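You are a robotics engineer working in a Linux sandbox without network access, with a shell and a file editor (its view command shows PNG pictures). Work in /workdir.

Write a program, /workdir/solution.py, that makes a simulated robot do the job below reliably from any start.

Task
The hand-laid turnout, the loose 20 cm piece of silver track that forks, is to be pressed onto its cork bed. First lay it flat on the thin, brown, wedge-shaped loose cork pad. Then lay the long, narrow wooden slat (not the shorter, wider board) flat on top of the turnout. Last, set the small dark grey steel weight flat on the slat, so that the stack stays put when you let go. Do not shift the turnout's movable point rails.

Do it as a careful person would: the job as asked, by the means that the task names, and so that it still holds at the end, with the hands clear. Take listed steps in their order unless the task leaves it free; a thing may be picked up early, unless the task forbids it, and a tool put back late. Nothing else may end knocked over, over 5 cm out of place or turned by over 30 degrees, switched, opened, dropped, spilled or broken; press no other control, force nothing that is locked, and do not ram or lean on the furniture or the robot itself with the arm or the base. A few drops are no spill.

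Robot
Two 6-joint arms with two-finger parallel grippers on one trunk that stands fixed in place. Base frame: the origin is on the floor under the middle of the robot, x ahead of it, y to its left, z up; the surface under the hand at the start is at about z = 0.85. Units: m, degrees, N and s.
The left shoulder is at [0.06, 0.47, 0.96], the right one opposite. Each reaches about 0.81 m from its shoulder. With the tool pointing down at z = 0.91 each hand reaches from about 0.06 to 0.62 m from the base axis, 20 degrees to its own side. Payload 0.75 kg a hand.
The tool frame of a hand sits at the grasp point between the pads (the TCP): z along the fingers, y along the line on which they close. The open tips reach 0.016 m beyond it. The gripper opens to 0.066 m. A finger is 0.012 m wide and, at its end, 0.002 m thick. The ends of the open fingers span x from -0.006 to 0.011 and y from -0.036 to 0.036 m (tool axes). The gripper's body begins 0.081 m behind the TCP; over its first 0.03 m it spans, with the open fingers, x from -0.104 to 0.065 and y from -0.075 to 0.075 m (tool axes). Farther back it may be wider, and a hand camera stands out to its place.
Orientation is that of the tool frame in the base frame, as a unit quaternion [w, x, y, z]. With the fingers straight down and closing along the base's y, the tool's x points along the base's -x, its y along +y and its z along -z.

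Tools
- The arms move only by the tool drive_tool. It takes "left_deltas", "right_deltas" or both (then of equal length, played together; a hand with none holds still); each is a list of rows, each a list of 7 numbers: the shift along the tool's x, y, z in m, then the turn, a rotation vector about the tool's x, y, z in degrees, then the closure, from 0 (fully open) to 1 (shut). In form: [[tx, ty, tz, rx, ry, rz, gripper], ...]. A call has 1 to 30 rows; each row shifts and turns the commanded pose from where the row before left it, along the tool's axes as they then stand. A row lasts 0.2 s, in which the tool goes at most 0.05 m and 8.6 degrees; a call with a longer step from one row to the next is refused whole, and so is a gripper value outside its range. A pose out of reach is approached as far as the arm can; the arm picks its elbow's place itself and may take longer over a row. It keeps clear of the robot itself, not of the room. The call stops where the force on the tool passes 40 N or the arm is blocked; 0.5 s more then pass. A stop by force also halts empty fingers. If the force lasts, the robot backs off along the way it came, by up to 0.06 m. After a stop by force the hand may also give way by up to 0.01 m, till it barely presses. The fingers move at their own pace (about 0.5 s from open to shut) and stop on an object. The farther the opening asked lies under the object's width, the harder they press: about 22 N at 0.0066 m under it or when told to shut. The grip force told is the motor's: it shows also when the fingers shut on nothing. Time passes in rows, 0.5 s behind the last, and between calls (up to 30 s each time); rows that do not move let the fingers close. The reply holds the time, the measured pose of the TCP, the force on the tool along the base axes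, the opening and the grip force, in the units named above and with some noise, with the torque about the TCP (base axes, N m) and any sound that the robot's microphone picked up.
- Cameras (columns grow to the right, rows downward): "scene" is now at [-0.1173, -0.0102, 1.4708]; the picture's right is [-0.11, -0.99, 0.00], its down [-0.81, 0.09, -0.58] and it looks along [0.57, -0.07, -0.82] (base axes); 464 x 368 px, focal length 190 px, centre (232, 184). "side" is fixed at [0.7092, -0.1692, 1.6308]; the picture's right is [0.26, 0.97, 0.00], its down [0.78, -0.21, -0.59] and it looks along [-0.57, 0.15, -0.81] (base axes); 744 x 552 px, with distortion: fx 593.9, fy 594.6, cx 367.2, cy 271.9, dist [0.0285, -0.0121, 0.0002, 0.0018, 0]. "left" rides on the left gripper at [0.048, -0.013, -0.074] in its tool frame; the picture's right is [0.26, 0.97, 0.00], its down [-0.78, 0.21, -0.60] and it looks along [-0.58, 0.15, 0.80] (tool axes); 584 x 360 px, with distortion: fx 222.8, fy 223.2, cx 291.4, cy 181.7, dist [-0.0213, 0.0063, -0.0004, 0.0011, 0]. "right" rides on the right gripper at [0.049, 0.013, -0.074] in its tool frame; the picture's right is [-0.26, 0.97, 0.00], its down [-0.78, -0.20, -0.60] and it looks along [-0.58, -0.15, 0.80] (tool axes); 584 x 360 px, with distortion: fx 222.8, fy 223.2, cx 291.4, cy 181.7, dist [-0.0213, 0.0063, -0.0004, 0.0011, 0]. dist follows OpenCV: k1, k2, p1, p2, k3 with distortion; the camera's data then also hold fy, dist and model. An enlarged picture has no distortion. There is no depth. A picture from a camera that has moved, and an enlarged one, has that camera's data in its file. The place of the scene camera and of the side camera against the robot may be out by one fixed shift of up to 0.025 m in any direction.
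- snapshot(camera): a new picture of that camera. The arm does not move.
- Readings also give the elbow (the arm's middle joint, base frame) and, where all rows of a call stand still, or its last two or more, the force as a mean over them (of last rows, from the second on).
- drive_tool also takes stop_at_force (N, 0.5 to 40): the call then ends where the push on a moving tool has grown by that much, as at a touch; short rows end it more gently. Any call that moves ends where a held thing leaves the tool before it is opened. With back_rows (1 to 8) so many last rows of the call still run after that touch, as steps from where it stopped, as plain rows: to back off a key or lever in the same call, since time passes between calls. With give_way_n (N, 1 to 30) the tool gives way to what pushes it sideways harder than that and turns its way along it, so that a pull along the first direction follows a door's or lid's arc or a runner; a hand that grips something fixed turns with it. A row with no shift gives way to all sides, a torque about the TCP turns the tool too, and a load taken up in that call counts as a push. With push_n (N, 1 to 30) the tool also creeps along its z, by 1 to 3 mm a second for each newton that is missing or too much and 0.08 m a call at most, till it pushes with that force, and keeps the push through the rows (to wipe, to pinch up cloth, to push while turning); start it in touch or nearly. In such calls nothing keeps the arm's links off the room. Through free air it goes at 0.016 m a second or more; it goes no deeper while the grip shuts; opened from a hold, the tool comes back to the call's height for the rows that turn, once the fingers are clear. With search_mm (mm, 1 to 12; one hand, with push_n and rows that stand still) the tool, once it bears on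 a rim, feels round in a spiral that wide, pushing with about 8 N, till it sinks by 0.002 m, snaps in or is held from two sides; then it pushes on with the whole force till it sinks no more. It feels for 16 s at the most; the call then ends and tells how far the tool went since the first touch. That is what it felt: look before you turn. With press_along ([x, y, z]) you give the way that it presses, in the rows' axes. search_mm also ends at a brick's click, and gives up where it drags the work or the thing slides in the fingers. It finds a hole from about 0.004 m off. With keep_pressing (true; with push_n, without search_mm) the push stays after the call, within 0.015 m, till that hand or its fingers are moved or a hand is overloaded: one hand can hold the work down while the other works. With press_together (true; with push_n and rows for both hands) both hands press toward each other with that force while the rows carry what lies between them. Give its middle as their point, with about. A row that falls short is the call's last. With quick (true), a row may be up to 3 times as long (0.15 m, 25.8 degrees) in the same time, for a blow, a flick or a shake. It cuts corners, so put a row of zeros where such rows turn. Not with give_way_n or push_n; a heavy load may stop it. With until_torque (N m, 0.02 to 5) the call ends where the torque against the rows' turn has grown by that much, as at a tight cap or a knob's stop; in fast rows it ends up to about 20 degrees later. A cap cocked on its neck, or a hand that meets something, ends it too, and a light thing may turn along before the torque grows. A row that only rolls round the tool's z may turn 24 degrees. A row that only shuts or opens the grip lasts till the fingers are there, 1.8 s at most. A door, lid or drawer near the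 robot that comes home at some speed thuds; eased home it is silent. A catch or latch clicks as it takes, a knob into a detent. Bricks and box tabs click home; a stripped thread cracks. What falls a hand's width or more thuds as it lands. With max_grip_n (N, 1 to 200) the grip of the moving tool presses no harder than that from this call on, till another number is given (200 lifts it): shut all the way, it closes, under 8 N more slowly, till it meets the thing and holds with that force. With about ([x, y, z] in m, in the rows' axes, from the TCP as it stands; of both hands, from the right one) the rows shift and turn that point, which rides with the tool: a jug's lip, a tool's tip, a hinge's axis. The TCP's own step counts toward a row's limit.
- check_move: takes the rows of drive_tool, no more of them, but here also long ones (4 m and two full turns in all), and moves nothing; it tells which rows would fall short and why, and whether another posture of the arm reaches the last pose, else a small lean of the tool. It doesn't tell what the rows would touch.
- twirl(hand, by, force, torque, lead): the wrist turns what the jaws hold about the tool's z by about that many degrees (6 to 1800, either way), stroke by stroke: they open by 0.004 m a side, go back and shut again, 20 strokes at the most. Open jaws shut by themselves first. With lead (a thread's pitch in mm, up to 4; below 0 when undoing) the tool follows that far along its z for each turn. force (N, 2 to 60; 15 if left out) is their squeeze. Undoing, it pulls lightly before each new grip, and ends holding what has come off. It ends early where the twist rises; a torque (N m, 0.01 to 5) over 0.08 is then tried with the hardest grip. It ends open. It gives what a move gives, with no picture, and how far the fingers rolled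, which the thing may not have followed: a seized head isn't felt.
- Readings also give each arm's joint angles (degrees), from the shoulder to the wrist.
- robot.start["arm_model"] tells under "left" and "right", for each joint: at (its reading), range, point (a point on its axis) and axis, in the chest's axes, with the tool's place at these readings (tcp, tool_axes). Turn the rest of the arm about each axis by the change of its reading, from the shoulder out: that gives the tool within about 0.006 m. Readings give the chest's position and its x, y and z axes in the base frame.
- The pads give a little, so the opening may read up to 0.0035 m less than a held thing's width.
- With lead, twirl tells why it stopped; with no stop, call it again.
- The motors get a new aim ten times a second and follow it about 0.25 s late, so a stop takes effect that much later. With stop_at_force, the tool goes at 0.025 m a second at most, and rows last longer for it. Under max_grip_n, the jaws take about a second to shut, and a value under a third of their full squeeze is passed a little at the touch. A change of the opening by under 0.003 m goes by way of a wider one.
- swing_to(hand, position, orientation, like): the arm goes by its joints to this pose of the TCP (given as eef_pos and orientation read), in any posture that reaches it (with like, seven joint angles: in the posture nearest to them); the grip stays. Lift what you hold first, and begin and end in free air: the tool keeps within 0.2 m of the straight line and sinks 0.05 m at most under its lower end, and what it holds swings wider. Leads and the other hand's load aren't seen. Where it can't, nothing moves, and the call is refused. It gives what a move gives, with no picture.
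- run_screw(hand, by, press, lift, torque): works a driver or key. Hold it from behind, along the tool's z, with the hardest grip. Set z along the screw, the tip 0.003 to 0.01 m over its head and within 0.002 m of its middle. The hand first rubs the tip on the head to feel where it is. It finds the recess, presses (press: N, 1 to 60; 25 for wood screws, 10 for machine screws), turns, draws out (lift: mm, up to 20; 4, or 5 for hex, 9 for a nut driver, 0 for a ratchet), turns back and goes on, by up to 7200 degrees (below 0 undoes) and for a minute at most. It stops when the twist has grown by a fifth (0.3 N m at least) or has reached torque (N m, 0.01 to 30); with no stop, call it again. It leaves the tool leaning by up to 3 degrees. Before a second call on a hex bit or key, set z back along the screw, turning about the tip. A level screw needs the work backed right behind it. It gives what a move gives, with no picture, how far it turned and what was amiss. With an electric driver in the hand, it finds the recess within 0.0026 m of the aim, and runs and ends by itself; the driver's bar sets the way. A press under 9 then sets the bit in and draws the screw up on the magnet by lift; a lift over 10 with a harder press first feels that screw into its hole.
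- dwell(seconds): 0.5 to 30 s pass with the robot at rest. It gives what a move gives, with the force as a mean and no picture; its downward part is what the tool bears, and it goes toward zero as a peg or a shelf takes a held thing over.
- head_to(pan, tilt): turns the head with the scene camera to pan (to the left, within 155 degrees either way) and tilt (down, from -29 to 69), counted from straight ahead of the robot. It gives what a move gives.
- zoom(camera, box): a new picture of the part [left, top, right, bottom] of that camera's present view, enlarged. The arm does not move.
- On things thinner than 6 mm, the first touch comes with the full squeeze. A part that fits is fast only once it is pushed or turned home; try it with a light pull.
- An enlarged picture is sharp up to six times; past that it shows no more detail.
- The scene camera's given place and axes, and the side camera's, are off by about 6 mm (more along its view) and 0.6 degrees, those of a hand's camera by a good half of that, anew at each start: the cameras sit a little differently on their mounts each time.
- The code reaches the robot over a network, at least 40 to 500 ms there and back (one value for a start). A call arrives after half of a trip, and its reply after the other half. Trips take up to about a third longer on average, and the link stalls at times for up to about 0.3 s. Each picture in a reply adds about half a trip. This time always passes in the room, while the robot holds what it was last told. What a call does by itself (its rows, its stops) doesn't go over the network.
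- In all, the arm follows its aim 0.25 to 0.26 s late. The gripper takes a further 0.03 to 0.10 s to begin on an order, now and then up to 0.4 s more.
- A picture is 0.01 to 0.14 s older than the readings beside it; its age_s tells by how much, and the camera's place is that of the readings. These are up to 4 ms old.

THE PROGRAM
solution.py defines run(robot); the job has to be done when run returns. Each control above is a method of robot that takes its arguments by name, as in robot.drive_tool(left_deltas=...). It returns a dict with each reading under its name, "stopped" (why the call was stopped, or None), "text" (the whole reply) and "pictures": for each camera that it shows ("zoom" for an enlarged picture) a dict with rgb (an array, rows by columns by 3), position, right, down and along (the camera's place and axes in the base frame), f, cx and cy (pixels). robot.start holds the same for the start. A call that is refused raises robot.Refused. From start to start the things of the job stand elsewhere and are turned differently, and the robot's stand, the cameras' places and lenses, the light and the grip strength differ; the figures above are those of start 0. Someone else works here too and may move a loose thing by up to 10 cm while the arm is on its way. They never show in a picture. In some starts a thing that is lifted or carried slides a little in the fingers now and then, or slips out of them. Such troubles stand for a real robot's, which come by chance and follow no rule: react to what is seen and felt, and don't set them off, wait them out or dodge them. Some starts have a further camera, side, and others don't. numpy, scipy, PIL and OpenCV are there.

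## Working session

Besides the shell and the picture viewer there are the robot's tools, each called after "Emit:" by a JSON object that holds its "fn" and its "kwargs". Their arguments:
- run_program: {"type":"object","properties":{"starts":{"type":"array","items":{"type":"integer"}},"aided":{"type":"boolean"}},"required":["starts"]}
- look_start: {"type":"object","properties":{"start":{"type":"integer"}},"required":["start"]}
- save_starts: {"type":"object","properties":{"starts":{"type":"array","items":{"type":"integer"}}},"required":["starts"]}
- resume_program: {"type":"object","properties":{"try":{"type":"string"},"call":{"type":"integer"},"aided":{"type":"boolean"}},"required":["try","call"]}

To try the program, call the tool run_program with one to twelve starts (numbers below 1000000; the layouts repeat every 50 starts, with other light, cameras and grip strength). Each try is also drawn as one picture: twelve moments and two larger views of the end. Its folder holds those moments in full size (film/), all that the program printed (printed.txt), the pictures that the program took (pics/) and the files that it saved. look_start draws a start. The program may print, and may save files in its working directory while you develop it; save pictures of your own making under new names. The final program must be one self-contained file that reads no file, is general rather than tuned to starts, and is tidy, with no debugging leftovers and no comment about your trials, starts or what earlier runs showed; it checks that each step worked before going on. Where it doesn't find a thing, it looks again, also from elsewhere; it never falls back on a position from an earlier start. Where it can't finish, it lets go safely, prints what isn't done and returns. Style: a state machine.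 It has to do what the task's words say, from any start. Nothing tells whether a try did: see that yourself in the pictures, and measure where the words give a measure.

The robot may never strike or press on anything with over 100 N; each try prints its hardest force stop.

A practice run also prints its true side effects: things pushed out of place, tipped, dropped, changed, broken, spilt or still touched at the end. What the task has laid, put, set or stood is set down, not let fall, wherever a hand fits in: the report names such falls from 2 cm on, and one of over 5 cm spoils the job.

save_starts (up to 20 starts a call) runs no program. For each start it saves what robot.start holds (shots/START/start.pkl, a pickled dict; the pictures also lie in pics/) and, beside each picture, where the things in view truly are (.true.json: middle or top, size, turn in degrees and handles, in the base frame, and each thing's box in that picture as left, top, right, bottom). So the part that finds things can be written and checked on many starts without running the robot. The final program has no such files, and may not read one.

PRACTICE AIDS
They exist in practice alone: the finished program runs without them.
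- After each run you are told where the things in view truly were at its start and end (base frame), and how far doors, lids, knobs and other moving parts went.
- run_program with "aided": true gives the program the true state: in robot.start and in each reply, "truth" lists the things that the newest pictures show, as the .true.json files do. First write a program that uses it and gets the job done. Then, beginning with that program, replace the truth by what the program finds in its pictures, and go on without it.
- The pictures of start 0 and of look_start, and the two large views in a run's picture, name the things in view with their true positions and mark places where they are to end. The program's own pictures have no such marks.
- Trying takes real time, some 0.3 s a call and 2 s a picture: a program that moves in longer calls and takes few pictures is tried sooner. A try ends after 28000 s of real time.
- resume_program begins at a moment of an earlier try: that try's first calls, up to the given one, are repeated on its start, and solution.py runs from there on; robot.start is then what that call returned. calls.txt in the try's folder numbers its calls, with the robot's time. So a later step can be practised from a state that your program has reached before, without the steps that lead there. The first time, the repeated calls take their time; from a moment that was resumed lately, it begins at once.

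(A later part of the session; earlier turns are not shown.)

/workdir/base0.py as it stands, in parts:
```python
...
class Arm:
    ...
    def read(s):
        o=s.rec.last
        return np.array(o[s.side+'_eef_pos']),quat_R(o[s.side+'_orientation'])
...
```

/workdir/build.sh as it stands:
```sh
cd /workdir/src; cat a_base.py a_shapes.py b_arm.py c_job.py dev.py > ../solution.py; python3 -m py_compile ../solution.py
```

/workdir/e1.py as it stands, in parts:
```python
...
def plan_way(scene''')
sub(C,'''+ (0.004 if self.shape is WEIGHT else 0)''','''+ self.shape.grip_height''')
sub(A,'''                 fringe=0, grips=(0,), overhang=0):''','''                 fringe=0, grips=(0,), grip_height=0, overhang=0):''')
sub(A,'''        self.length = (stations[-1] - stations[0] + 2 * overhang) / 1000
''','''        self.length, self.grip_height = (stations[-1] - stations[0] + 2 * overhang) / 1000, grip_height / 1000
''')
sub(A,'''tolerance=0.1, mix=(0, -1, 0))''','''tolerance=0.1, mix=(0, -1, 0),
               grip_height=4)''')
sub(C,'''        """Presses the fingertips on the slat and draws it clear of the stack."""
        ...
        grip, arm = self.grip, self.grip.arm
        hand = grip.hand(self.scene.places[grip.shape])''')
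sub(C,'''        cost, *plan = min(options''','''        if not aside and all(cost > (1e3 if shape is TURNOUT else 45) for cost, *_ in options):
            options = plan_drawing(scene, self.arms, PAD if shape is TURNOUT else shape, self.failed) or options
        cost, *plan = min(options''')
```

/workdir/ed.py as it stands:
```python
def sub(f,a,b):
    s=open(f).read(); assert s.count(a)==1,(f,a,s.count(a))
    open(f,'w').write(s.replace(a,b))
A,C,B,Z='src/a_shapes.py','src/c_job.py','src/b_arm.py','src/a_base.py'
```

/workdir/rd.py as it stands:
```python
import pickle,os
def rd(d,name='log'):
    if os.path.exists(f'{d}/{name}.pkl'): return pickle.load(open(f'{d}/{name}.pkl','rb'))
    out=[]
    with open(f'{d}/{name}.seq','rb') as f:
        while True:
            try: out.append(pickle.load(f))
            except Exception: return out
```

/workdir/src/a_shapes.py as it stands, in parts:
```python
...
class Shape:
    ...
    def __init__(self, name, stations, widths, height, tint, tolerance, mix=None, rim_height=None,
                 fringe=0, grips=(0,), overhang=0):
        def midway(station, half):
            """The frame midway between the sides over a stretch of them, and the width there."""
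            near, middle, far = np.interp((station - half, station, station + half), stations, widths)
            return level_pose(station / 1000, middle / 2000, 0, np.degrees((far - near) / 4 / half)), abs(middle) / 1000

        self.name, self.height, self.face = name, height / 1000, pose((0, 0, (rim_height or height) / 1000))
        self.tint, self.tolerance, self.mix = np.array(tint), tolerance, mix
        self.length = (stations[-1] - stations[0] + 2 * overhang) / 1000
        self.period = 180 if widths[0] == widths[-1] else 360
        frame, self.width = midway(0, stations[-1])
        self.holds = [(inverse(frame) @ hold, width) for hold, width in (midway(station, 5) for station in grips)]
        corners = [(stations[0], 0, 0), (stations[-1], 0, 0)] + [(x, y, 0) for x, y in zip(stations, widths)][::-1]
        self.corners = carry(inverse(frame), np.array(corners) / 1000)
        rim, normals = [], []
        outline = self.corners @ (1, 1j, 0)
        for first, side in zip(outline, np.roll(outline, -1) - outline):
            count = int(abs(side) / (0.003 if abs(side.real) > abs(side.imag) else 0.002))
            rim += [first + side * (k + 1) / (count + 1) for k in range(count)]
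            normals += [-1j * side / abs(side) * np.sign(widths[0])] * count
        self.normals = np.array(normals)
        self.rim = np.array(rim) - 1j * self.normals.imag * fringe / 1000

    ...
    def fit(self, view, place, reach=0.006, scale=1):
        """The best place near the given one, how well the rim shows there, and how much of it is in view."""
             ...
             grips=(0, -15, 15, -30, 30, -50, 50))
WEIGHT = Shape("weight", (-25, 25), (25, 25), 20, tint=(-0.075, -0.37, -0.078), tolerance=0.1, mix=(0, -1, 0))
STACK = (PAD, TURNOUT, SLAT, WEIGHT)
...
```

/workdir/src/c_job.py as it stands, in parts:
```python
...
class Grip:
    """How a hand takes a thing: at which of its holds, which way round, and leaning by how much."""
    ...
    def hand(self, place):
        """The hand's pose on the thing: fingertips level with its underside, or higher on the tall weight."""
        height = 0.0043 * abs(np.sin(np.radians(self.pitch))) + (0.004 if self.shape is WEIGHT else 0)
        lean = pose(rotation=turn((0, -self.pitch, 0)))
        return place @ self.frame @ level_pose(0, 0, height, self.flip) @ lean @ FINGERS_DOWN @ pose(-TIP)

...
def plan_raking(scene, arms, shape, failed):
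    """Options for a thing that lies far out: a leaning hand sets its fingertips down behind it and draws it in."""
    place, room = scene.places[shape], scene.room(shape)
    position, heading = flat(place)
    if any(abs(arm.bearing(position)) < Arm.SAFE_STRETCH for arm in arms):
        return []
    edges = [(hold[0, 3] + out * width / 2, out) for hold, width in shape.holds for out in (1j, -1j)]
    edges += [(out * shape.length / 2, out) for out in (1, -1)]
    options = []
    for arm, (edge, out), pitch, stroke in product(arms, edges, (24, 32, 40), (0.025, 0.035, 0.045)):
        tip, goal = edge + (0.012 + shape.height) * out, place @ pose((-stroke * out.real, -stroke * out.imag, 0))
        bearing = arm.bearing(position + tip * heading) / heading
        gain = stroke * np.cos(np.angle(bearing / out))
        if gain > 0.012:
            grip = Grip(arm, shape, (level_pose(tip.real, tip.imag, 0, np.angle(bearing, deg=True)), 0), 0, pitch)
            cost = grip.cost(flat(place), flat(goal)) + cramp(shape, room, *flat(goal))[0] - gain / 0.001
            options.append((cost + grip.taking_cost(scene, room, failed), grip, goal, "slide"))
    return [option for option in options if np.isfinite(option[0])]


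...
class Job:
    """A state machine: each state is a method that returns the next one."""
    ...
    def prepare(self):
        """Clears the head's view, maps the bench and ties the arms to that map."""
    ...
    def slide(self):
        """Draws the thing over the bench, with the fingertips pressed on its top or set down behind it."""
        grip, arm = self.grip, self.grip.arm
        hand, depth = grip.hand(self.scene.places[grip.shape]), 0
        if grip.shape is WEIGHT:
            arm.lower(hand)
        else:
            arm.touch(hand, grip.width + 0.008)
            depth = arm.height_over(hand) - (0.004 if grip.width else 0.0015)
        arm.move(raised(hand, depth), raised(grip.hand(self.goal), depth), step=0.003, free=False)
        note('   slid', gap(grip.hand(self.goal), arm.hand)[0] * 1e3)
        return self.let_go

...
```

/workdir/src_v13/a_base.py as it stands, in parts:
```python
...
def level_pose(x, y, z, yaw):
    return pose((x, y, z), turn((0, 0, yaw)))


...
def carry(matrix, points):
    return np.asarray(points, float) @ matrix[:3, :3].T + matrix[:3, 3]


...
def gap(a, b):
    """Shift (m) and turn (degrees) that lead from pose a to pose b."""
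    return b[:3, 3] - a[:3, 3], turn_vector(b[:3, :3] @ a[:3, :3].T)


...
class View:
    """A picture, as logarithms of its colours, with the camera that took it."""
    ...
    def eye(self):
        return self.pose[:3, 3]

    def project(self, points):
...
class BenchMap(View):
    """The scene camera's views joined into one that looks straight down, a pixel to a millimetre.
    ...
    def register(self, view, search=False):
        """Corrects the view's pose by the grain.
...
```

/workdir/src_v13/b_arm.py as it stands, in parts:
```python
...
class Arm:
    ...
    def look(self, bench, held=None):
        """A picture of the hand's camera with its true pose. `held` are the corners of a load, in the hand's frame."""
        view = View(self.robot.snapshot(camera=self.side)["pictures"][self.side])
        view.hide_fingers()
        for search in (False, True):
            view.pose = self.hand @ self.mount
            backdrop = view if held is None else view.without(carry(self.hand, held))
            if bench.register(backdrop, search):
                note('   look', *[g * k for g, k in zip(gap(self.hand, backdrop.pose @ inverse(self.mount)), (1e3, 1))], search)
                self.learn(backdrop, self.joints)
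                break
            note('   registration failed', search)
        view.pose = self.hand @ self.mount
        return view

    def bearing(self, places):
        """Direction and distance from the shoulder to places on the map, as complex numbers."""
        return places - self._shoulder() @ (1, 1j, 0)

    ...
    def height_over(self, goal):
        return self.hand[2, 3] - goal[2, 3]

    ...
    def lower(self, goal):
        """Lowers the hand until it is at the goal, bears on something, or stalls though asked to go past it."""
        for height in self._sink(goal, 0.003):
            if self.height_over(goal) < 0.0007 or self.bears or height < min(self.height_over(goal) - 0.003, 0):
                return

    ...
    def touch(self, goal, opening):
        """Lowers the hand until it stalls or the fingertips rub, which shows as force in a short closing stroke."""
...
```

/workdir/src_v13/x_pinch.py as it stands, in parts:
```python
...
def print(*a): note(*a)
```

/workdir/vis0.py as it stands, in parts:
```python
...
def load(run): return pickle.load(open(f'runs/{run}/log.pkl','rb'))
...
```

```bash
cd /workdir; cat > t81.py <<'E'
import sys,os,glob
from rd import rd
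import pickle
exec(''.join(open(f'/workdir/src/'+f).read() for f in ('a_base.py','a_shapes.py','b_arm.py','c_job.py')))
def note(*a,dump=None): pass
_reg=BenchMap.register
def reg(self,view,search=False):
    o=_reg(self,view,search)
    print('%.3f'%(1e3*np.sqrt(np.trace(np.linalg.inv(o[0][:6,:6])[:3,:3]))) if o else None,'(z %.2f)'%view.eye[2],end=' '); return o
BenchMap.register=reg
for f in sorted(glob.glob('runs/*/log.seq'))[:19]:
    with open(f,'rb') as h: L=[pickle.load(h) for _ in range(9)]
    class Fake:
        class Refused(Exception): pass
        def __init__(s): s.start=L[0][2]; s.i=0
        def __getattr__(s,name):
            def call(**k):
                s.i+=1; assert L[s.i][0]==name,(s.i,name); return L[s.i][2]
            return call
    Job(Fake()).prepare(); print(f)
E
python3 t81.py
```

```text
0.055 (z 1.20) 0.032 (z 1.10) 0.054 (z 1.18) 0.033 (z 1.09) runs/023_start53/log.seq
0.032 (z 1.09) 0.031 (z 1.10) 0.031 (z 1.09) 0.029 (z 1.10) runs/023_start55/log.seq
0.039 (z 1.14) 0.038 (z 1.10) 0.037 (z 1.13) 0.036 (z 1.10) runs/023_start59/log.seq
0.042 (z 1.10) 0.047 (z 1.16) 0.039 (z 1.09) 0.043 (z 1.15) runs/023_start64/log.seq
0.033 (z 1.11) 0.040 (z 1.12) 0.031 (z 1.10) 0.039 (z 1.12) runs/023_start66/log.seq
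0.039 (z 1.15) 0.033 (z 1.10) 0.039 (z 1.14) 0.033 (z 1.09) runs/023_start68/log.seq
0.043 (z 1.13) 0.056 (z 1.17) 0.042 (z 1.12) 0.055 (z 1.16) runs/023_start69/log.seq
0.159 (z 1.19) 0.038 (z 1.16) 0.160 (z 1.19) 0.038 (z 1.16) runs/023_start72/log.seq
0.043 (z 1.13) 0.032 (z 1.09) 0.043 (z 1.13) 0.032 (z 1.09) runs/023_start73/log.seq
0.029 (z 1.10) 0.035 (z 1.09) 0.028 (z 1.09) 0.033 (z 1.09) runs/023_start76/log.seq
0.028 (z 1.09) 0.037 (z 1.10) 0.028 (z 1.09) 0.037 (z 1.09) runs/023_start78/log.seq
0.035 (z 1.14) 0.049 (z 1.10) 0.035 (z 1.13) 0.048 (z 1.10) runs/023_start79/log.seq
0.044 (z 1.12) 0.039 (z 1.17) 0.044 (z 1.11) 0.040 (z 1.16) runs/030_start31/log.seq
0.034 (z 1.14) 0.035 (z 1.11) 0.033 (z 1.13) 0.034 (z 1.10) runs/030_start33/log.seq
0.039 (z 1.08) 0.038 (z 1.08) 0.033 (z 1.08) 0.035 (z 1.08) runs/030_start34/log.seq
0.027 (z 1.09) 0.034 (z 1.11) 0.027 (z 1.09) 0.035 (z 1.10) runs/030_start39/log.seq
0.030 (z 1.10) 0.027 (z 1.10) 0.030 (z 1.09) 0.027 (z 1.09) runs/041_start46/log.seq
0.027 (z 1.10) 0.046 (z 1.11) 0.027 (z 1.09) 0.046 (z 1.10) runs/041_start47/log.seq
0.033 (z 1.13) 0.038 (z 1.18) 0.032 (z 1.13) 0.037 (z 1.17) runs/041_start7/log.seq
```

```bash
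cd /workdir; cat > e3.py <<'E'
from ed import *
sub(C,'''        hand, depth = grip.hand(self.scene.places[grip.shape]), 0
        if grip.shape is WEIGHT:
            arm.lower(hand)
        else:
            arm.touch(hand, grip.width + 0.008)
            depth = arm.height_over(hand) - (0.004 if grip.width else 0.0015)
''','''        hand = grip.hand(self.scene.places[grip.shape])
        arm.touch(hand, grip.width + 0.008)
        depth = arm.height_over(hand) - 0.004
''')
sub(C,'''+ (0.004 if self.shape is WEIGHT else 0)''','''+ self.shape.grip_height''')
sub(A,'''                 fringe=0, grips=(0,), overhang=0):''','''                 fringe=0, grips=(0,), grip_height=0, overhang=0):''')
sub(A,'''        self.length = (stations[-1] - stations[0] + 2 * overhang) / 1000
''','''        self.length, self.grip_height = (stations[-1] - stations[0] + 2 * overhang) / 1000, grip_height / 1000
''')
sub(A,'''tolerance=0.1, mix=(0, -1, 0))''','''tolerance=0.1, mix=(0, -1, 0),
               grip_height=4)''')
sub(C,'''            grip = Grip(arm, shape, (level_pose(tip.real, tip.imag, 0, np.angle(bearing, deg=True)), 0), 0, pitch)
''','''            behind = level_pose(tip.real, tip.imag, -shape.grip_height, np.angle(bearing, deg=True))
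            grip = Grip(arm, shape, (behind, 0), 0, pitch)
''')
sub(B,'''            if bench.register(backdrop, search):
''','''            equations = bench.register(backdrop, search)
            if equations and self._credible(backdrop, equations[0]):
''')
sub(B,'''    def bearing(self, places):''','''    def _credible(self, view, matrix):
        """Whether to believe a registered view: one that rests on little grain has to agree with the model."""
        vague = np.trace(np.linalg.inv(matrix[:6, :6])[:3, :3]) > 0.00012 ** 2
        return not (vague and self.sightings and np.linalg.norm(gap(self.hand @ self.mount, view.pose)[1]) > 1.2)

    def bearing(self, places):''')
E
python3 e3.py; sh build.sh
```

```text
(no output)
```

Emit:
{"fn": "run_program", "kwargs": {"starts": [46,47,96,97,146], "aided": true}}

```text
start 46: the program ran to its end; ended at 407 s after 247 calls; force stops 0; side effects: none; picture: runs/043_start46/film.png
truly, at the start (base frame, m): hand-laid turnout middle [0.409, -0.01, 0.851], turned -90.0 degrees; cork turnout pad middle [0.488, -0.095, 0.851], turned 151.0 degrees; wooden slat middle [0.589, 0.053, 0.852], turned 86.0 degrees; steel gluing weight middle [0.447, 0.111, 0.86], turned 25.0 degrees; throw bar middle [0.323, 0.002, 0.851], slid to 0.0 (shut 0.0, open 0.002); point blades middle [0.376, -0.002, 0.852], turned to 0.0 degrees (shut 0.0, open 1.0); sanding block middle [0.585, 0.325, 0.865], turned -86.0 degrees; tie stub middle [0.635, 0.124, 0.851], turned -40.0 degrees; basswood tie board middle [0.572, -0.33, 0.851], turned -90.0 degrees; glue spreader middle [0.66, 0.13, 0.852], turned -90.0 degrees; scrap of sandpaper middle [0.67, 0.076, 0.852]; needle file middle [0.679, -0.038, 0.851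], turned -55.0 degrees; track cleaning block middle [0.665, 0.33, 0.859], turned -82.0 degrees; art brush middle [0.44, -0.485, 0.855], turned -2.0 degrees
truly, at the end (base frame, m): hand-laid turnout middle [0.49, -0.088, 0.854], turned 68.0 degrees; cork turnout pad middle [0.486, -0.098, 0.851], turned 151.0 degrees; wooden slat middle [0.492, -0.093, 0.858], turned -25.0 degrees; steel gluing weight middle [0.491, -0.094, 0.87], turned -25.0 degrees; tie stain jar lid middle [0.44, -0.56, 0.895], turned -90.0 degrees; art brush middle [0.44, -0.485, 0.855], turned -2.0 degrees; tie stain jar middle [0.44, -0.56, 0.874], turned -90.0 degrees; teaspoon middle [0.34, -0.6, 0.857], turned -85.0 degrees; basswood tie board middle [0.572, -0.33, 0.851], turned -90.0 degrees; sanding block middle [0.585, 0.325, 0.865], turned -86.0 degrees; paper cup middle [0.44, -0.69, 0.906], turned -90.0 degrees; tumbler middle [0.54, -0.6, 0.896], turned -90.0 degrees; pencil middle [0.565, 0.55, 0.854], turned -87.0 degrees; point blades middle [0.517, -0.108, 0.855], turned to 0.0 degrees (shut 0.0, open 1.0)
truly, parts that move: throw bar slides from 0 (shut) to 2 (open) mm: 0 at the start, 0 to 0 on the way, 0 at the end; point blades turns from 0 (shut) to 1 (open) degrees: 0 at the start, 0 to 0 on the way, 0 at the end; nippers handle turns from 0 (shut) to 56 (open) degrees: -0 at the start, -0 to -0 on the way, -0 at the end
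transport: the turnout is not where it was
Done: turnout on the cork pad, slat on the turnout, weight on the slat.

start 47: the program ran to its end; ended at 284 s after 217 calls; force stops 0; side effects: none; picture: runs/043_start47/film.png
truly, at the start (base frame, m): hand-laid turnout middle [0.409, -0.06, 0.851], turned -90.0 degrees; cork turnout pad middle [0.326, -0.173, 0.851], turned 105.0 degrees; wooden slat middle [0.583, 0.044, 0.852], turned 101.0 degrees; steel gluing weight middle [0.449, 0.047, 0.86], turned 175.0 degrees; throw bar middle [0.323, -0.049, 0.851], slid to 0.0 (shut 0.0, open 0.002); point blades middle [0.376, -0.052, 0.852], turned to 0.0 degrees (shut 0.0, open 1.0); basswood tie board middle [0.572, -0.38, 0.851], turned -90.0 degrees; tie stub middle [0.635, 0.074, 0.851], turned -40.0 degrees; sanding block middle [0.585, 0.275, 0.865], turned -86.0 degrees; dried glue flake middle [0.676, -0.116, 0.85], turned -90.0 degrees; needle file middle [0.679, -0.089, 0.851], turned -55.0 degrees; glue spreader middle [0.66, 0.08, 0.852], turned -90.0 degrees; art brush middle [0.44, -0.535, 0.855], turned -2.0 degrees; scrap of sandpaper middle [0.67, 0.026, 0.852]; track cleaning block middle [0.665, 0.28, 0.859], turned -82.0 degrees; tie stain jar lid middle [0.44, -0.61, 0.895], turned -90.0 degrees
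truly, at the end (base frame, m): hand-laid turnout middle [0.337, -0.165, 0.854], turned 22.0 degrees; cork turnout pad middle [0.326, -0.173, 0.851], turned 105.0 degrees; wooden slat middle [0.33, -0.169, 0.858], turned 109.0 degrees; steel gluing weight middle [0.333, -0.17, 0.87], turned 109.0 degrees; throw bar middle [0.358, -0.249, 0.854], slid to -0.0 (shut 0.0, open 0.002); point blades middle [0.342, -0.199, 0.855], turned to -0.0 degrees (shut 0.0, open 1.0); art brush middle [0.44, -0.535, 0.855], turned -2.0 degrees; tie stain jar lid middle [0.44, -0.61, 0.895], turned -90.0 degrees; tie stain jar middle [0.44, -0.61, 0.874], turned -90.0 degrees; basswood tie board middle [0.572, -0.38, 0.851], turned -90.0 degrees; teaspoon middle [0.34, -0.65, 0.857], turned -85.0 degrees; sanding block middle [0.585, 0.275, 0.865], turned -86.0 degrees; pencil middle [0.565, 0.5, 0.854], turned -87.0 degrees
truly, parts that move: throw bar slides from 0 (shut) to 2 (open) mm: 0 at the start, 0 to 0 on the way, -0 at the end; point blades turns from 0 (shut) to 1 (open) degrees: 0 at the start, 0 to 0 on the way, -0 at the end; nippers handle turns from 0 (shut) to 56 (open) degrees: -0 at the start, -0 to -0 on the way, -0 at the end
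approach: the turnout is not where it was
Done: turnout on the cork pad, slat on the turnout, weight on the slat.

start 96: the program ran to its end; ended at 336 s after 226 calls; force stops 0; side effects: none; picture: runs/043_start96/film.png
truly, at the start (base frame, m): hand-laid turnout middle [0.409, -0.01, 0.851], turned -90.0 degrees; cork turnout pad middle [0.488, -0.095, 0.851], turned 151.0 degrees; wooden slat middle [0.589, 0.053, 0.852], turned 86.0 degrees; steel gluing weight middle [0.447, 0.111, 0.86], turned 25.0 degrees; throw bar middle [0.323, 0.001, 0.851], slid to 0.0 (shut 0.0, open 0.002); point blades middle [0.376, -0.002, 0.852], turned to 0.0 degrees (shut 0.0, open 1.0); sanding block middle [0.585, 0.325, 0.865], turned -86.0 degrees; basswood tie board middle [0.572, -0.33, 0.851], turned -90.0 degrees; glue spreader middle [0.66, 0.13, 0.852], turned -90.0 degrees; scrap of sandpaper middle [0.67, 0.076, 0.852]; dried glue flake middle [0.676, -0.066, 0.85], turned -90.0 degrees; needle file middle [0.679, -0.039, 0.851], turned -55.0 degrees; track cleaning block middle [0.665, 0.33, 0.859], turned -82.0 degrees; art brush middle [0.44, -0.485, 0.855], turned -2.0 degrees
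truly, at the end (base frame, m): hand-laid turnout middle [0.491, -0.085, 0.854], turned 68.0 degrees; cork turnout pad middle [0.488, -0.096, 0.851], turned 151.0 degrees; wooden slat middle [0.49, -0.097, 0.858], turned -28.0 degrees; steel gluing weight middle [0.488, -0.096, 0.87], turned -28.0 degrees; tie stain jar lid middle [0.44, -0.56, 0.895], turned -90.0 degrees; art brush middle [0.44, -0.485, 0.855], turned -2.0 degrees; tie stain jar middle [0.44, -0.56, 0.874], turned -90.0 degrees; teaspoon middle [0.34, -0.6, 0.857], turned -85.0 degrees; basswood tie board middle [0.572, -0.33, 0.851], turned -90.0 degrees; sanding block middle [0.585, 0.325, 0.865], turned -86.0 degrees; paper cup middle [0.44, -0.69, 0.906], turned -90.0 degrees; tumbler middle [0.54, -0.6, 0.896], turned -90.0 degrees; pencil middle [0.565, 0.55, 0.854], turned -87.0 degrees; point blades middle [0.519, -0.105, 0.855], turned to 0.0 degrees (shut 0.0, open 1.0)
truly, parts that move: throw bar slides from 0 (shut) to 2 (open) mm: 0 at the start, 0 to 0 on the way, 0 at the end; point blades turns from 0 (shut) to 1 (open) degrees: 0 at the start, 0 to 0 on the way, 0 at the end; nippers handle turns from 0 (shut) to 56 (open) degrees: -0 at the start, -0 to -0 on the way, -0 at the end
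grasp: the turnout is not properly between the fingers
Done: turnout on the cork pad, slat on the turnout, weight on the slat.

start 97: the program ran to its end; ended at 280 s after 196 calls; force stops 0; side effects: none; picture: runs/043_start97/film.png
truly, at the start (base frame, m): hand-laid turnout middle [0.409, -0.06, 0.851], turned -90.0 degrees; cork turnout pad middle [0.326, -0.173, 0.851], turned 105.0 degrees; wooden slat middle [0.583, 0.044, 0.852], turned 101.0 degrees; steel gluing weight middle [0.449, 0.047, 0.86], turned 175.0 degrees; throw bar middle [0.323, -0.049, 0.851], slid to 0.0 (shut 0.0, open 0.002); point blades middle [0.376, -0.052, 0.852], turned to 0.0 degrees (shut 0.0, open 1.0); sanding block middle [0.585, 0.275, 0.865], turned -86.0 degrees; tie stub middle [0.635, 0.074, 0.851], turned -40.0 degrees; glue spreader middle [0.66, 0.08, 0.852], turned -90.0 degrees; scrap of sandpaper middle [0.67, 0.026, 0.852]; basswood tie board middle [0.572, -0.38, 0.851], turned -90.0 degrees; needle file middle [0.679, -0.089, 0.851], turned -55.0 degrees; track cleaning block middle [0.665, 0.28, 0.859], turned -82.0 degrees
truly, at the end (base frame, m): hand-laid turnout middle [0.335, -0.168, 0.854], turned 22.0 degrees; cork turnout pad middle [0.326, -0.173, 0.851], turned 105.0 degrees; wooden slat middle [0.328, -0.172, 0.858], turned 109.0 degrees; steel gluing weight middle [0.328, -0.172, 0.87], turned 109.0 degrees; throw bar middle [0.356, -0.252, 0.854], slid to 0.0 (shut 0.0, open 0.002); point blades middle [0.34, -0.202, 0.855], turned to 0.0 degrees (shut 0.0, open 1.0); art brush middle [0.44, -0.535, 0.855], turned -2.0 degrees; tie stain jar lid middle [0.44, -0.61, 0.895], turned -90.0 degrees; tie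 stain jar middle [0.44, -0.61, 0.874], turned -90.0 degrees; basswood tie board middle [0.572, -0.38, 0.851], turned -90.0 degrees; teaspoon middle [0.34, -0.65, 0.857], turned -85.0 degrees; sanding block middle [0.585, 0.275, 0.865], turned -86.0 degrees; pencil middle [0.565, 0.5, 0.854], turned -87.0 degrees
truly, parts that move: throw bar slides from 0 (shut) to 2 (open) mm: 0 at the start, 0 to 0 on the way, 0 at the end; point blades turns from 0 (shut) to 1 (open) degrees: 0 at the start, 0 to 0 on the way, 0 at the end; nippers handle turns from 0 (shut) to 56 (open) degrees: -0 at the start, -0 to -0 on the way, -0 at the end
Done: turnout on the cork pad, slat on the turnout, weight on the slat.

start 146: the program ran to its end; ended at 321 s after 219 calls; force stops 0; side effects: none; picture: runs/043_start146/film.png
truly, at the start (base frame, m): hand-laid turnout middle [0.409, -0.01, 0.851], turned -90.0 degrees; cork turnout pad middle [0.488, -0.095, 0.851], turned 151.0 degrees; wooden slat middle [0.589, 0.053, 0.852], turned 86.0 degrees; steel gluing weight middle [0.447, 0.111, 0.86], turned 25.0 degrees; throw bar middle [0.323, 0.001, 0.851], slid to 0.0 (shut 0.0, open 0.002); point blades middle [0.376, -0.002, 0.852], turned to 0.0 degrees (shut 0.0, open 1.0); sanding block middle [0.585, 0.325, 0.865], turned -86.0 degrees; tie stub middle [0.635, 0.124, 0.851], turned -40.0 degrees; glue spreader middle [0.66, 0.13, 0.852], turned -90.0 degrees; track cleaning block middle [0.665, 0.33, 0.859], turned -82.0 degrees; basswood tie board middle [0.572, -0.33, 0.851], turned -90.0 degrees; scrap of sandpaper middle [0.67, 0.076, 0.852]; spool of solder middle [0.648, 0.43, 0.866], turned -90.0 degrees; art brush middle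 [0.44, -0.485, 0.855], turned -2.0 degrees; dried glue flake middle [0.676, -0.066, 0.85], turned -90.0 degrees; needle file middle [0.679, -0.039, 0.851], turned -55.0 degrees
truly, at the end (base frame, m): hand-laid turnout middle [0.487, -0.087, 0.854], turned 68.0 degrees; cork turnout pad middle [0.486, -0.099, 0.851], turned 151.0 degrees; wooden slat middle [0.487, -0.098, 0.858], turned -27.0 degrees; steel gluing weight middle [0.487, -0.098, 0.87], turned -26.0 degrees; tie stain jar lid middle [0.44, -0.56, 0.895], turned -90.0 degrees; art brush middle [0.44, -0.485, 0.855], turned -2.0 degrees; tie stain jar middle [0.44, -0.56, 0.874], turned -90.0 degrees; teaspoon middle [0.34, -0.6, 0.857], turned -85.0 degrees; basswood tie board middle [0.572, -0.33, 0.851], turned -90.0 degrees; sanding block middle [0.585, 0.325, 0.865], turned -86.0 degrees; paper cup middle [0.44, -0.69, 0.906], turned -90.0 degrees; tumbler middle [0.54, -0.6, 0.896], turned -90.0 degrees; pencil middle [0.565, 0.55, 0.854], turned -87.0 degrees; point blades middle [0.514, -0.107, 0.855], turned to 0.0 degrees (shut 0.0, open 1.0)
truly, parts that move: throw bar slides from 0 (shut) to 2 (open) mm: 0 at the start, 0 to 0 on the way, 0 at the end; point blades turns from 0 (shut) to 1 (open) degrees: 0 at the start, 0 to 0 on the way, 0 at the end; nippers handle turns from 0 (shut) to 56 (open) degrees: -0 at the start, -0 to -0 on the way, -0 at the end
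approach: the slat is not where it was
transport: the turnout is not where it was
Done: turnout on the cork pad, slat on the turnout, weight on the slat.
```

```bash
cd /workdir; cp final_v13.py solution.py; python3 sm.py 043; python3 t73.py 043 all; for k in 46 146; do echo == $k; grep  "PLAN\|confirm\|look\|TROUBLE\|regis\|landed" runs/043_start$k/trace.txt | cut -c1-130; done; cat t72.py
```

```text
043_start46 calls 248 carries 8 T(1 0.3 0 z854) S(-4 -3.6 0 z858) W(-0 -1.3 0 z870) padmove 4 blades 0.0/0.0 | 144 the turnout is not where it was | regfail 1 
043_start47 calls 218 carries 7 T(4 -1.9 0 z854) S(-1 0.7 0 z858) W(-2 -2.5 0 z870) padmove 0 blades -0.0/0.0 | 12 the turnout is not where it was | regfail 0 
043_start96 calls 227 carries 8 T(2 -0.2 0 z854) S(-4 4.0 -3 z858) W(-2 -0.1 0 z870) padmove 1 blades 0.0/0.0 | 23 the turnout is not properly between the fingers | regfail 1 
043_start97 calls 197 carries 6 T(2 0.9 0 z854) S(-1 0.7 0 z858) W(0 0.0 0 z870) padmove 0 blades 0.0/0.0 |  | regfail 0 
043_start146 calls 220 carries 7 T(4 -0.2 0 z854) S(-5 2.7 -2 z858) W(0 0.0 1 z870) padmove 4 blades 0.0/0.0 | 42 the slat is not where it was; 109 the turnout is not where it was | regfail 1 
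== 043_start146
   8 T r -0.037 p0 seat c48.5 lv00 P moved 4/0
   38 S l 0.0 p40 slide c-10.4 !the slat is not where it was S moved 81/-1
   47 S l 0.015 p24 spot c25.4 lv00 tilt11
   85 S r -0.015 p8 seat c5.1 lv00 !the turnout is not where it was
   124 S r 0.0 p8 seat c6.2 lv00
   159 W l 0.0 p0 spot c10.8 lv00
   188 W r 0.0 p8 seat c2.5 lv00
== 043_start46
   8 T r -0.037 p0 seat c43.1 lv00 P moved 4/0
   44 S l 0.0 p40 slide c-10.4 slid [ 1.89 -1. 2.63] S moved 39/-1
   69 S l 0.0 p32 slide c-20.9 slid [1.6 1.06 2.47] S moved 39/0
   88 S l 0.0 p24 spot c23.7 lv00
   120 S r 0.0 p16 seat c5.0 lv00 !the turnout is not where it was
   157 S r -0.015 p8 seat c5.6 lv00
   186 W l 0.0 p0 spot c13.0 lv00
   216 W r 0.0 p16 seat c4.7 lv00
== 043_start47
   8 T r -0.037 p0 seat c0.8 !the turnout is not where it was
   17 T r -0.037 p0 seat c3.3 lv00
   47 S l 0.015 p32 slide c-6.2 slid [ 2.53 -0.17 2.56] S moved 37/3
   70 S l 0.03 p24 spot c29.5 lv00
   104 S r 0.0 p0 seat c0.2 lv00
   141 W l 0.0 p8 spot c11.0 lv00
   180 W r 0.0 p0 seat c0.3 lv00
== 043_start96
   8 T r -0.037 p0 seat c45.1 lv00 !urnout is not properly between the fingers
   28 T r -0.037 p0 seat c53.1 lv00
   57 S l 0.0 p40 slide c-11.2 slid [ 1.93 -0.13 3. ] S moved 39/-1
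   82 S l 0.0 p32 slide c-20.9 slid [2.67 0.83 2.7 ] S moved 38/1
   104 S l 0.0 p24 spot c23.3 lv00
   134 S r 0.0 p16 seat c5.1 lv00
   167 W l 0.0 p0 spot c12.5 lv00
   197 W r 0.0 p8 seat c4.2 lv00
== 043_start97
   8 T r -0.037 p0 seat c0.8 lv00
   43 S l 0.015 p32 slide c-7.2 slid [2.2 1.06 2.9 ] S moved 38/5
   65 S l 0.03 p24 spot c29.2 lv00
   101 S r 0.0 p0 seat c0.2 lv00
   139 W l 0.0 p8 spot c11.1 lv00
   166 W r 0.0 p0 seat c0.2 lv00
== 46
  8   4.8 PLAN turnout right offset -0.037 flip 0 pitch 0 seat [ 0.48 -0.1   0.85] 155 cost 43.1 
 10  18.4    look [ 3.47 -1.48  0.3 ] [ 0.08 -0.02 -0.05] False
 10  18.4    confirm turnout [-0.3   0.   -0.08] score 0.83 share 0.74
 12  21.9    look [-0.19 -0.19  0.28] [-0.04 -0.08  0.  ] False
 12  21.9    confirm turnout [ 0.3  -0.08 -0.08] score 0.86 share 1.00
 28  47.3    look [-0.18 -0.12  0.43] [-0.04  0.06  0.05] False
 30  54.1    look [-1.87 -0.06 -1.38] [-0.5   0.45 -0.03] False
 30  54.1    confirm cork pad [ 0.68 -1.28 -0.65] score 0.84 share 0.38
 33  58.3    look [ 0.12 -0.12  0.34] [ 0.01  0.06 -0.03] False
 39  68.2    landed [ 0.32 -0.78 -0.48] [ 2.07 -3.16 -0.09]
 44  75.0 PLAN slat left offset 0.0 flip 0 pitch 40 slide [0.54 0.05 0.85] 85 cost -10.4 
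 46  81.8    look [-2.15 -1.67  1.19] [ 0.14  0.29 -0.24] False
 46  81.8    confirm slat [ 0.   -0.08  0.05] score -0.00 share 0.06
 48  84.9    registration failed False
 48  84.9    registration failed True
 48  84.9    confirm slat [0.98 0.52 0.05] score 0.84 share 0.71
 69 117.8 PLAN slat left offset 0.0 flip 0 pitch 32 slide [0.5  0.05 0.85] 84 cost -20.9 
 71 124.5    look [ 0.55 -0.19 -0.03] [-0.09 -0.05  0.05] False
 71 124.5    confirm slat [-0.45  0.15 -0.67] score 0.84 share 0.18
 73 127.6    look [-0.08 -0.42  0.15] [ 0.15  0.01 -0.03] False
 73 127.6    confirm slat [-0.98  0.53  0.05] score 0.85 share 0.71
 88 150.9 PLAN slat left offset 0.0 flip 180 pitch 24 spot [0.35 0.01 0.85] 75 cost 23.7 
 90 157.8    look [-0.16 -0.25 -0.5 ] [-0.15 -0.16 -0.08] False
 90 157.8    confirm slat [ 0.53  0.98 -0.05] score 0.86 share 0.63
 92 161.0    look [-0.12  0.25  0.51] [ 0.05  0.07 -0.01] False
 92 161.0    confirm slat [-0.52  1.05  0.05] score 0.83 share 0.74
105 181.4    look [ 0.08 -0.19 -0.06] [-0.13  0.04  0.14] False
108 187.5    look [ 0.79 -0.1   0.37] [ 0.13  0.03 -0.12] False
115 198.1    landed [ 1.59 -1.81  0.2 ] [-0.57 -0.18  0.4 ]
120 204.3 PLAN slat right offset 0.0 flip 0 pitch 16 seat [ 0.48 -0.1   0.86] -26 cost 5.0 
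122 209.8    look [ 0.36 -0.42 -0.45] [0.06 0.07 0.03] False
122 209.8    confirm slat [0.08 0.6  0.41] score 0.90 share 0.69
124 213.0    look [ 0.29 -0.41 -0.09] [-0.06  0.01  0.05] False
124 213.0    confirm slat [0.3  0.75 0.2 ] score 0.86 share 0.76
142 238.1    look [-0.38  0.16  0.57] [-0.02 -0.09 -0.02] False
144 243.0    look [-0.28  0.11 -0.25] [ 0.01 -0.02 -0.21] False
144 243.0    confirm turnout [ 3.3   6.3  -2.79] score 0.54 share 0.31
144 243.0 TROUBLE the turnout is not where it was
147 249.5    look [ 0.1  -0.13 -0.39] [ 0.07  0.04 -0.04] False
152 257.3    landed [-0.82 -0.05  0.64] [ 0.03 -0.03  0.37]
157 263.1 PLAN slat right offset -0.015 flip 0 pitch 8 seat [ 0.48 -0.1   0.86] -26 cost 5.6 
159 268.6    look [ 0.05 -0.31  0.05] [ 0.03 -0.02  0.13] False
159 268.6    confirm slat [0.22 0.68 0.26] score 0.89 share 0.81
161 271.9    look [ 0.16 -0.03  0.36] [ 0.02  0.03 -0.  ] False
161 271.9    confirm slat [0.52 0.53 0.05] score 0.88 share 0.84
173 288.9    look [-0.08 -0.04  0.28] [-0.01 -0.01  0.06] False
175 294.3    look [-0.4   0.26 -1.02] [-0.14 -0.02 -0.15] False
175 294.3    confirm turnout [0. 0. 0.] score 0.00 share 0.00
178 297.9    look [ 0.01 -0.    0.64] [ 0.19 -0.05  0.13] False
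181 302.8    landed [0.22 0.36 2.86] [0.12 0.21 0.23]
186 308.9 PLAN weight left offset 0.0 flip 0 pitch 0 spot [0.35 0.01 0.85] 0 cost 13.0 
188 314.3    look [-1.   -0.03 -0.54] [-0.05 -0.02  0.03] False
188 314.3    confirm weight [ 0.98 -0.6  -0.34] score 0.90 share 1.00
190 317.3    look [-0.01  0.35  0.23] [ 0.05 -0.04 -0.06] False
190 317.3    confirm weight [ 0.9  -0.75 -0.69] score 0.87 share 1.00
203 336.5    look [ 0.38 -0.22  0.01] [-0.03 -0.01  0.13] False
206 341.4    look [0.24 0.49 0.49] [-0.07  0.05 -0.09] False
211 349.3    landed [-1.86  0.12 -0.06] [ 0.06  0.09 -0.17]
216 355.6 PLAN weight right offset 0.0 flip 0 pitch 16 seat [ 0.48 -0.1   0.86] -25 cost 4.7 
218 361.1    look [ 0.35 -0.07 -0.08] [-0.14  0.04 -0.14] False
218 361.1    confirm weight [ 0.52  0.07 -0.17] score 0.89 share 1.00
220 364.1    look [ 0.01 -0.07 -0.06] [ 0.   -0.03  0.12] False
220 364.1    confirm weight [ 0.45  0.37 -0.34] score 0.88 share 1.00
232 382.1    look [0.27 0.19 0.36] [ 0.01 -0.02 -0.09] False
234 387.3    look [ 0.08  0.51 -0.02] [ 0.1  -0.09  0.07] False
234 387.3    confirm slat [ 0.9  -0.   -0.51] score 0.85 share 0.35
237 391.5    look [-0.52 -0.26 -0.71] [-0.11  0.12  0.  ] False
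242 399.3    landed [-0.48 -0.57  2.27] [ 0.15 -0.07  0.09]
== 146
  8   4.5 PLAN turnout right offset -0.037 flip 0 pitch 0 seat [ 0.49 -0.09  0.85] 156 cost 48.5 
 10  16.9    look [ 3.7  -1.17  2.27] [ 0.16 -0.04 -0.03] False
 10  16.9    confirm turnout [ 0.07  0.   -0.21] score 0.84 share 0.79
 12  19.7    look [-0.3  -0.09 -0.13] [-0.15  0.05 -0.01] False
 12  19.7    confirm turnout [ 0.45 -0.15 -0.13] score 0.88 share 0.99
 25  36.7    look [ 0.21 -0.04  0.45] [0.1  0.01 0.08] False
 27  42.9    look [-2.23  0.02 -0.92] [-0.58 -0.04 -0.02] False
 27  42.9    confirm cork pad [-2.47 -1.12 -0.58] score 0.77 share 0.39
 30  46.6    look [-0.34 -0.65 -0.09] [-0.08 -0.03 -0.01] False
 33  50.8    landed [-1.37  0.02 -0.92] [ 2.65 -3.23  0.08]
 38  57.1 PLAN slat left offset 0.0 flip 0 pitch 40 slide [0.54 0.06 0.85] 86 cost -10.4 
 40  63.4    look [0.07 0.95 2.38] [ 0.08 -0.31  0.37] False
 40  63.4    confirm slat [0. 0. 0.] score -0.00 share 0.03
 42  66.1    registration failed False
 42  66.1    registration failed True
 42  66.1    confirm slat [-3.6  -6.52 -0.41] score 0.34 share 0.82
 42  66.1 TROUBLE the slat is not where it was
 47  72.8 PLAN slat left offset 0.015 flip 180 pitch 24 spot [0.35 0.04 0.85] 75 cost 25.4 
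 49  79.3    look [-1.24 -0.56 -0.5 ] [-0.13 -0.03 -0.34] False
 49  79.3    confirm slat [-1.5   1.05  0.  ] score 0.80 share 0.70
 51  82.2    look [-0.02  0.14  0.29] [ 0.16  0.14 -0.04] False
 51  82.2    confirm slat [-1.5   0.98  0.  ] score 0.79 share 0.81
 70 105.2    look [-0.04 -0.05 -0.08] [-0.12 -0.16  0.08] False
 73 112.0    look [1.52 0.09 0.7 ] [-0.12  0.08 -0.02] False
 80 121.4    landed [ 0.57 -0.68  2.57] [-0.28 -0.1  -0.01]
 85 127.0 PLAN slat right offset -0.015 flip 0 pitch 8 seat [ 0.49 -0.09  0.86] -24 cost 5.1 
 87 132.2    look [ 0.96 -0.4   0.17] [ 0.1  -0.01  0.05] False
 87 132.2    confirm slat [0.07 0.6  0.15] score 0.91 share 0.78
 89 135.1    look [0.44 0.62 0.49] [ 0.02 -0.06 -0.05] False
 89 135.1    confirm slat [0.38 0.52 0.  ] score 0.90 share 0.81
107 157.1    look [-0.06 -0.12 -0.  ] [-0.02  0.12  0.14] False
109 162.2    look [-0.94  0.09 -0.01] [-0.11 -0.04 -0.28] False
109 162.2    confirm turnout [-2.25  7.87  2.37] score 0.44 share 0.15
109 162.2 TROUBLE the turnout is not where it was
112 168.6    look [ 0.3  -0.61 -0.1 ] [ 0.11 -0.12  0.18] False
119 177.7    landed [0.89 1.59 1.44] [ 0.25 -0.18 -0.21]
124 183.2 PLAN slat right offset 0.0 flip 0 pitch 8 seat [ 0.49 -0.09  0.86] -24 cost 6.2 
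126 188.2    look [-0.17 -0.25 -0.25] [ 0.01 -0.02  0.01] False
126 188.2    confirm slat [0.   0.68 0.2 ] score 0.90 share 0.74
128 191.1    look [-0.06  0.05  0.3 ] [-0.08  0.21 -0.06] False
128 191.1    confirm slat [ 0.    0.98 -0.05] score 0.90 share 0.73
145 214.1    look [0.36 0.27 0.19] [ 0.03 -0.07  0.04] False
147 219.1    look [-0.4   0.11 -0.11] [ 0.07 -0.05 -0.09] False
147 219.1    confirm turnout [ 1.12  6.82 -1.57] score 0.62 share 0.14
150 222.7    look [-0.03  0.23  0.33] [-0.06  0.08  0.01] False
154 228.8    landed [-0.41  1.21  3.04] [ 0.   -0.06 -0.13]
159 234.6 PLAN weight left offset 0.0 flip 0 pitch 0 spot [0.34 0.03 0.85] 0 cost 10.8 
161 239.2    look [-1.42  0.07  0.06] [ 0.02 -0.13  0.05] False
161 239.2    confirm weight [ 0.97 -0.53 -0.17] score 0.89 share 1.00
163 241.9    look [-0.09  0.01  0.28] [ 0.02  0.13 -0.13] False
163 241.9    confirm weight [ 0.97 -0.53  0.  ] score 0.87 share 1.00
176 259.3    look [ 0.07 -0.    0.05] [-0.    0.03  0.06] False
179 263.6    look [ 0.68  0.78 -0.12] [-0.    0.06 -0.04] False
183 269.0    landed [-1.42  0.08 -1.39] [0.04 0.12 0.21]
188 274.6 PLAN weight right offset 0.0 flip 0 pitch 8 seat [ 0.48 -0.09  0.86] -26 cost 2.5 
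190 279.7    look [ 0.6  -0.35 -0.57] [-0.09 -0.07 -0.1 ] False
190 279.7    confirm weight [ 0.52  0.07 -0.17] score 0.90 share 1.00
192 282.5    look [-0.48  0.04  0.23] [ 0.08 -0.01  0.16] False
192 282.5    confirm weight [ 0.52  0.45 -0.17] score 0.87 share 1.00
204 299.0    look [0.04 0.02 0.2 ] [-0.03  0.07 -0.13] False
206 303.7    look [1.1  0.76 0.06] [ 0.06 -0.14  0.01] False
206 303.7    confirm slat [-1.87  0.53  0.05] score 0.86 share 0.28
209 307.6    look [-0.86 -0.18 -0.18] [ 0.01  0.06 -0.01] False
214 314.4    landed [ 0.78 -0.52  0.29] [-0.05  0.01 -0.07]
# plans, troubles and truth changes in one list
import sys,re,numpy as np
from rd import rd
d='runs/'+sys.argv[1]; a,b=(int(sys.argv[2]),int(sys.argv[3])) if len(sys.argv)>3 else (0,9999)
ev=[(int(l.split()[0]),1,' '.join(l.split()[2:])[:150]) for l in open(d+'/trace.txt') if re.search('PLAN|TROUBLE|INJECT|sticks out [1-9]|footing',l)]
last={}
NM={'hand-laid turnout':'T','cork turnout pad':'P','wooden slat':'S','steel gluing weight':'W'}
for i,(n,k,o) in enumerate(rd(d)):
    s=''
    for t in o.get('truth') or []:
        if t['name'] in NM:
            v=np.array([*(1e3*np.array(t['centre'])),t.get('yaw',0),t.get('tilt',0)]); key=NM[t['name']]
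            if key not in last or np.abs(v-last[key]).max()>2.5: s+=' %s(%.0f %.0f %.0f y%.0f t%.0f)'%(key,*v); last[key]=v
        if t['name']=='point blades' and t.get('now') is not None and abs(t['now']-last.get('b',0))>0.09: s+=' BLADES %.1f'%t['now']; last['b']=t['now']
    if s: ev.append((i,0,'     '+s))
for e in sorted(ev):
    if a<=e[0]<=b: print(e[0],e[2])
```

```bash
cd /workdir; cat > t82.py <<'E'
import sys
from rd import rd
exec(''.join(open(f'/workdir/src/'+f).read() for f in ('a_base.py','a_shapes.py')))
def note(*a,**k): pass
BY={s.name:s for s in STACK}
ims=[]
for arg in sys.argv[1:]:
    d,calls=arg.split(':'); calls=list(map(int,calls.split(',')))
    for c,kind,v,name,known,*_ in rd('runs/'+d,'dumps'):
        if c in calls and kind=='confirm':
            w=View.__new__(View); w.__dict__.update(v); w.log=w.log.astype(np.float32); s=BY[name]
            im=np.clip(np.exp(w.log)-4,0,255); im[~w.clear]*=(1,0.6,0.6); im=cv2.resize(im.astype(np.uint8),None,fx=1.3,fy=1.3)
            p,sc,sh=s.fit(w,known)
            for pl,col in ((known,(0,255,0)),(p,(255,0,255))):
                cv2.polylines(im,[np.int32((w.project(carry(pl@s.face,s.corners))+.5)*1.3*16)],True,col,1,cv2.LINE_AA,4)
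            cv2.putText(im,'%s %d %.2f %.2f'%(d,c,sc,sh),(5,18),0,.6,(0,0,255),2); ims.append(im)
if len(ims)%2: ims.append(ims[0]*0)
cv2.imwrite('v/conf.png',np.vstack([np.hstack(ims[i:i+2]) for i in range(0,len(ims),2)])[...,::-1])
E
grep "confirm turnout" runs/043_start96/trace.txt; python3 t82.py 043_start46:144,175 043_start146:109,147
```

```text
 10  16.9    confirm turnout [-0.38 -0.15 -0.3 ] score 0.81 share 0.77
 12  19.8    confirm turnout [ 0.15  0.   -0.17] score 0.87 share 1.00
 30  46.4    confirm turnout [-0.38  0.08 -0.04] score 0.84 share 0.52
 32  49.5    confirm turnout [-0.83  0.15  0.  ] score 0.87 share 0.53
157 238.9    confirm turnout [-1.12  4.05 -2.75] score 0.55 share 0.31
```

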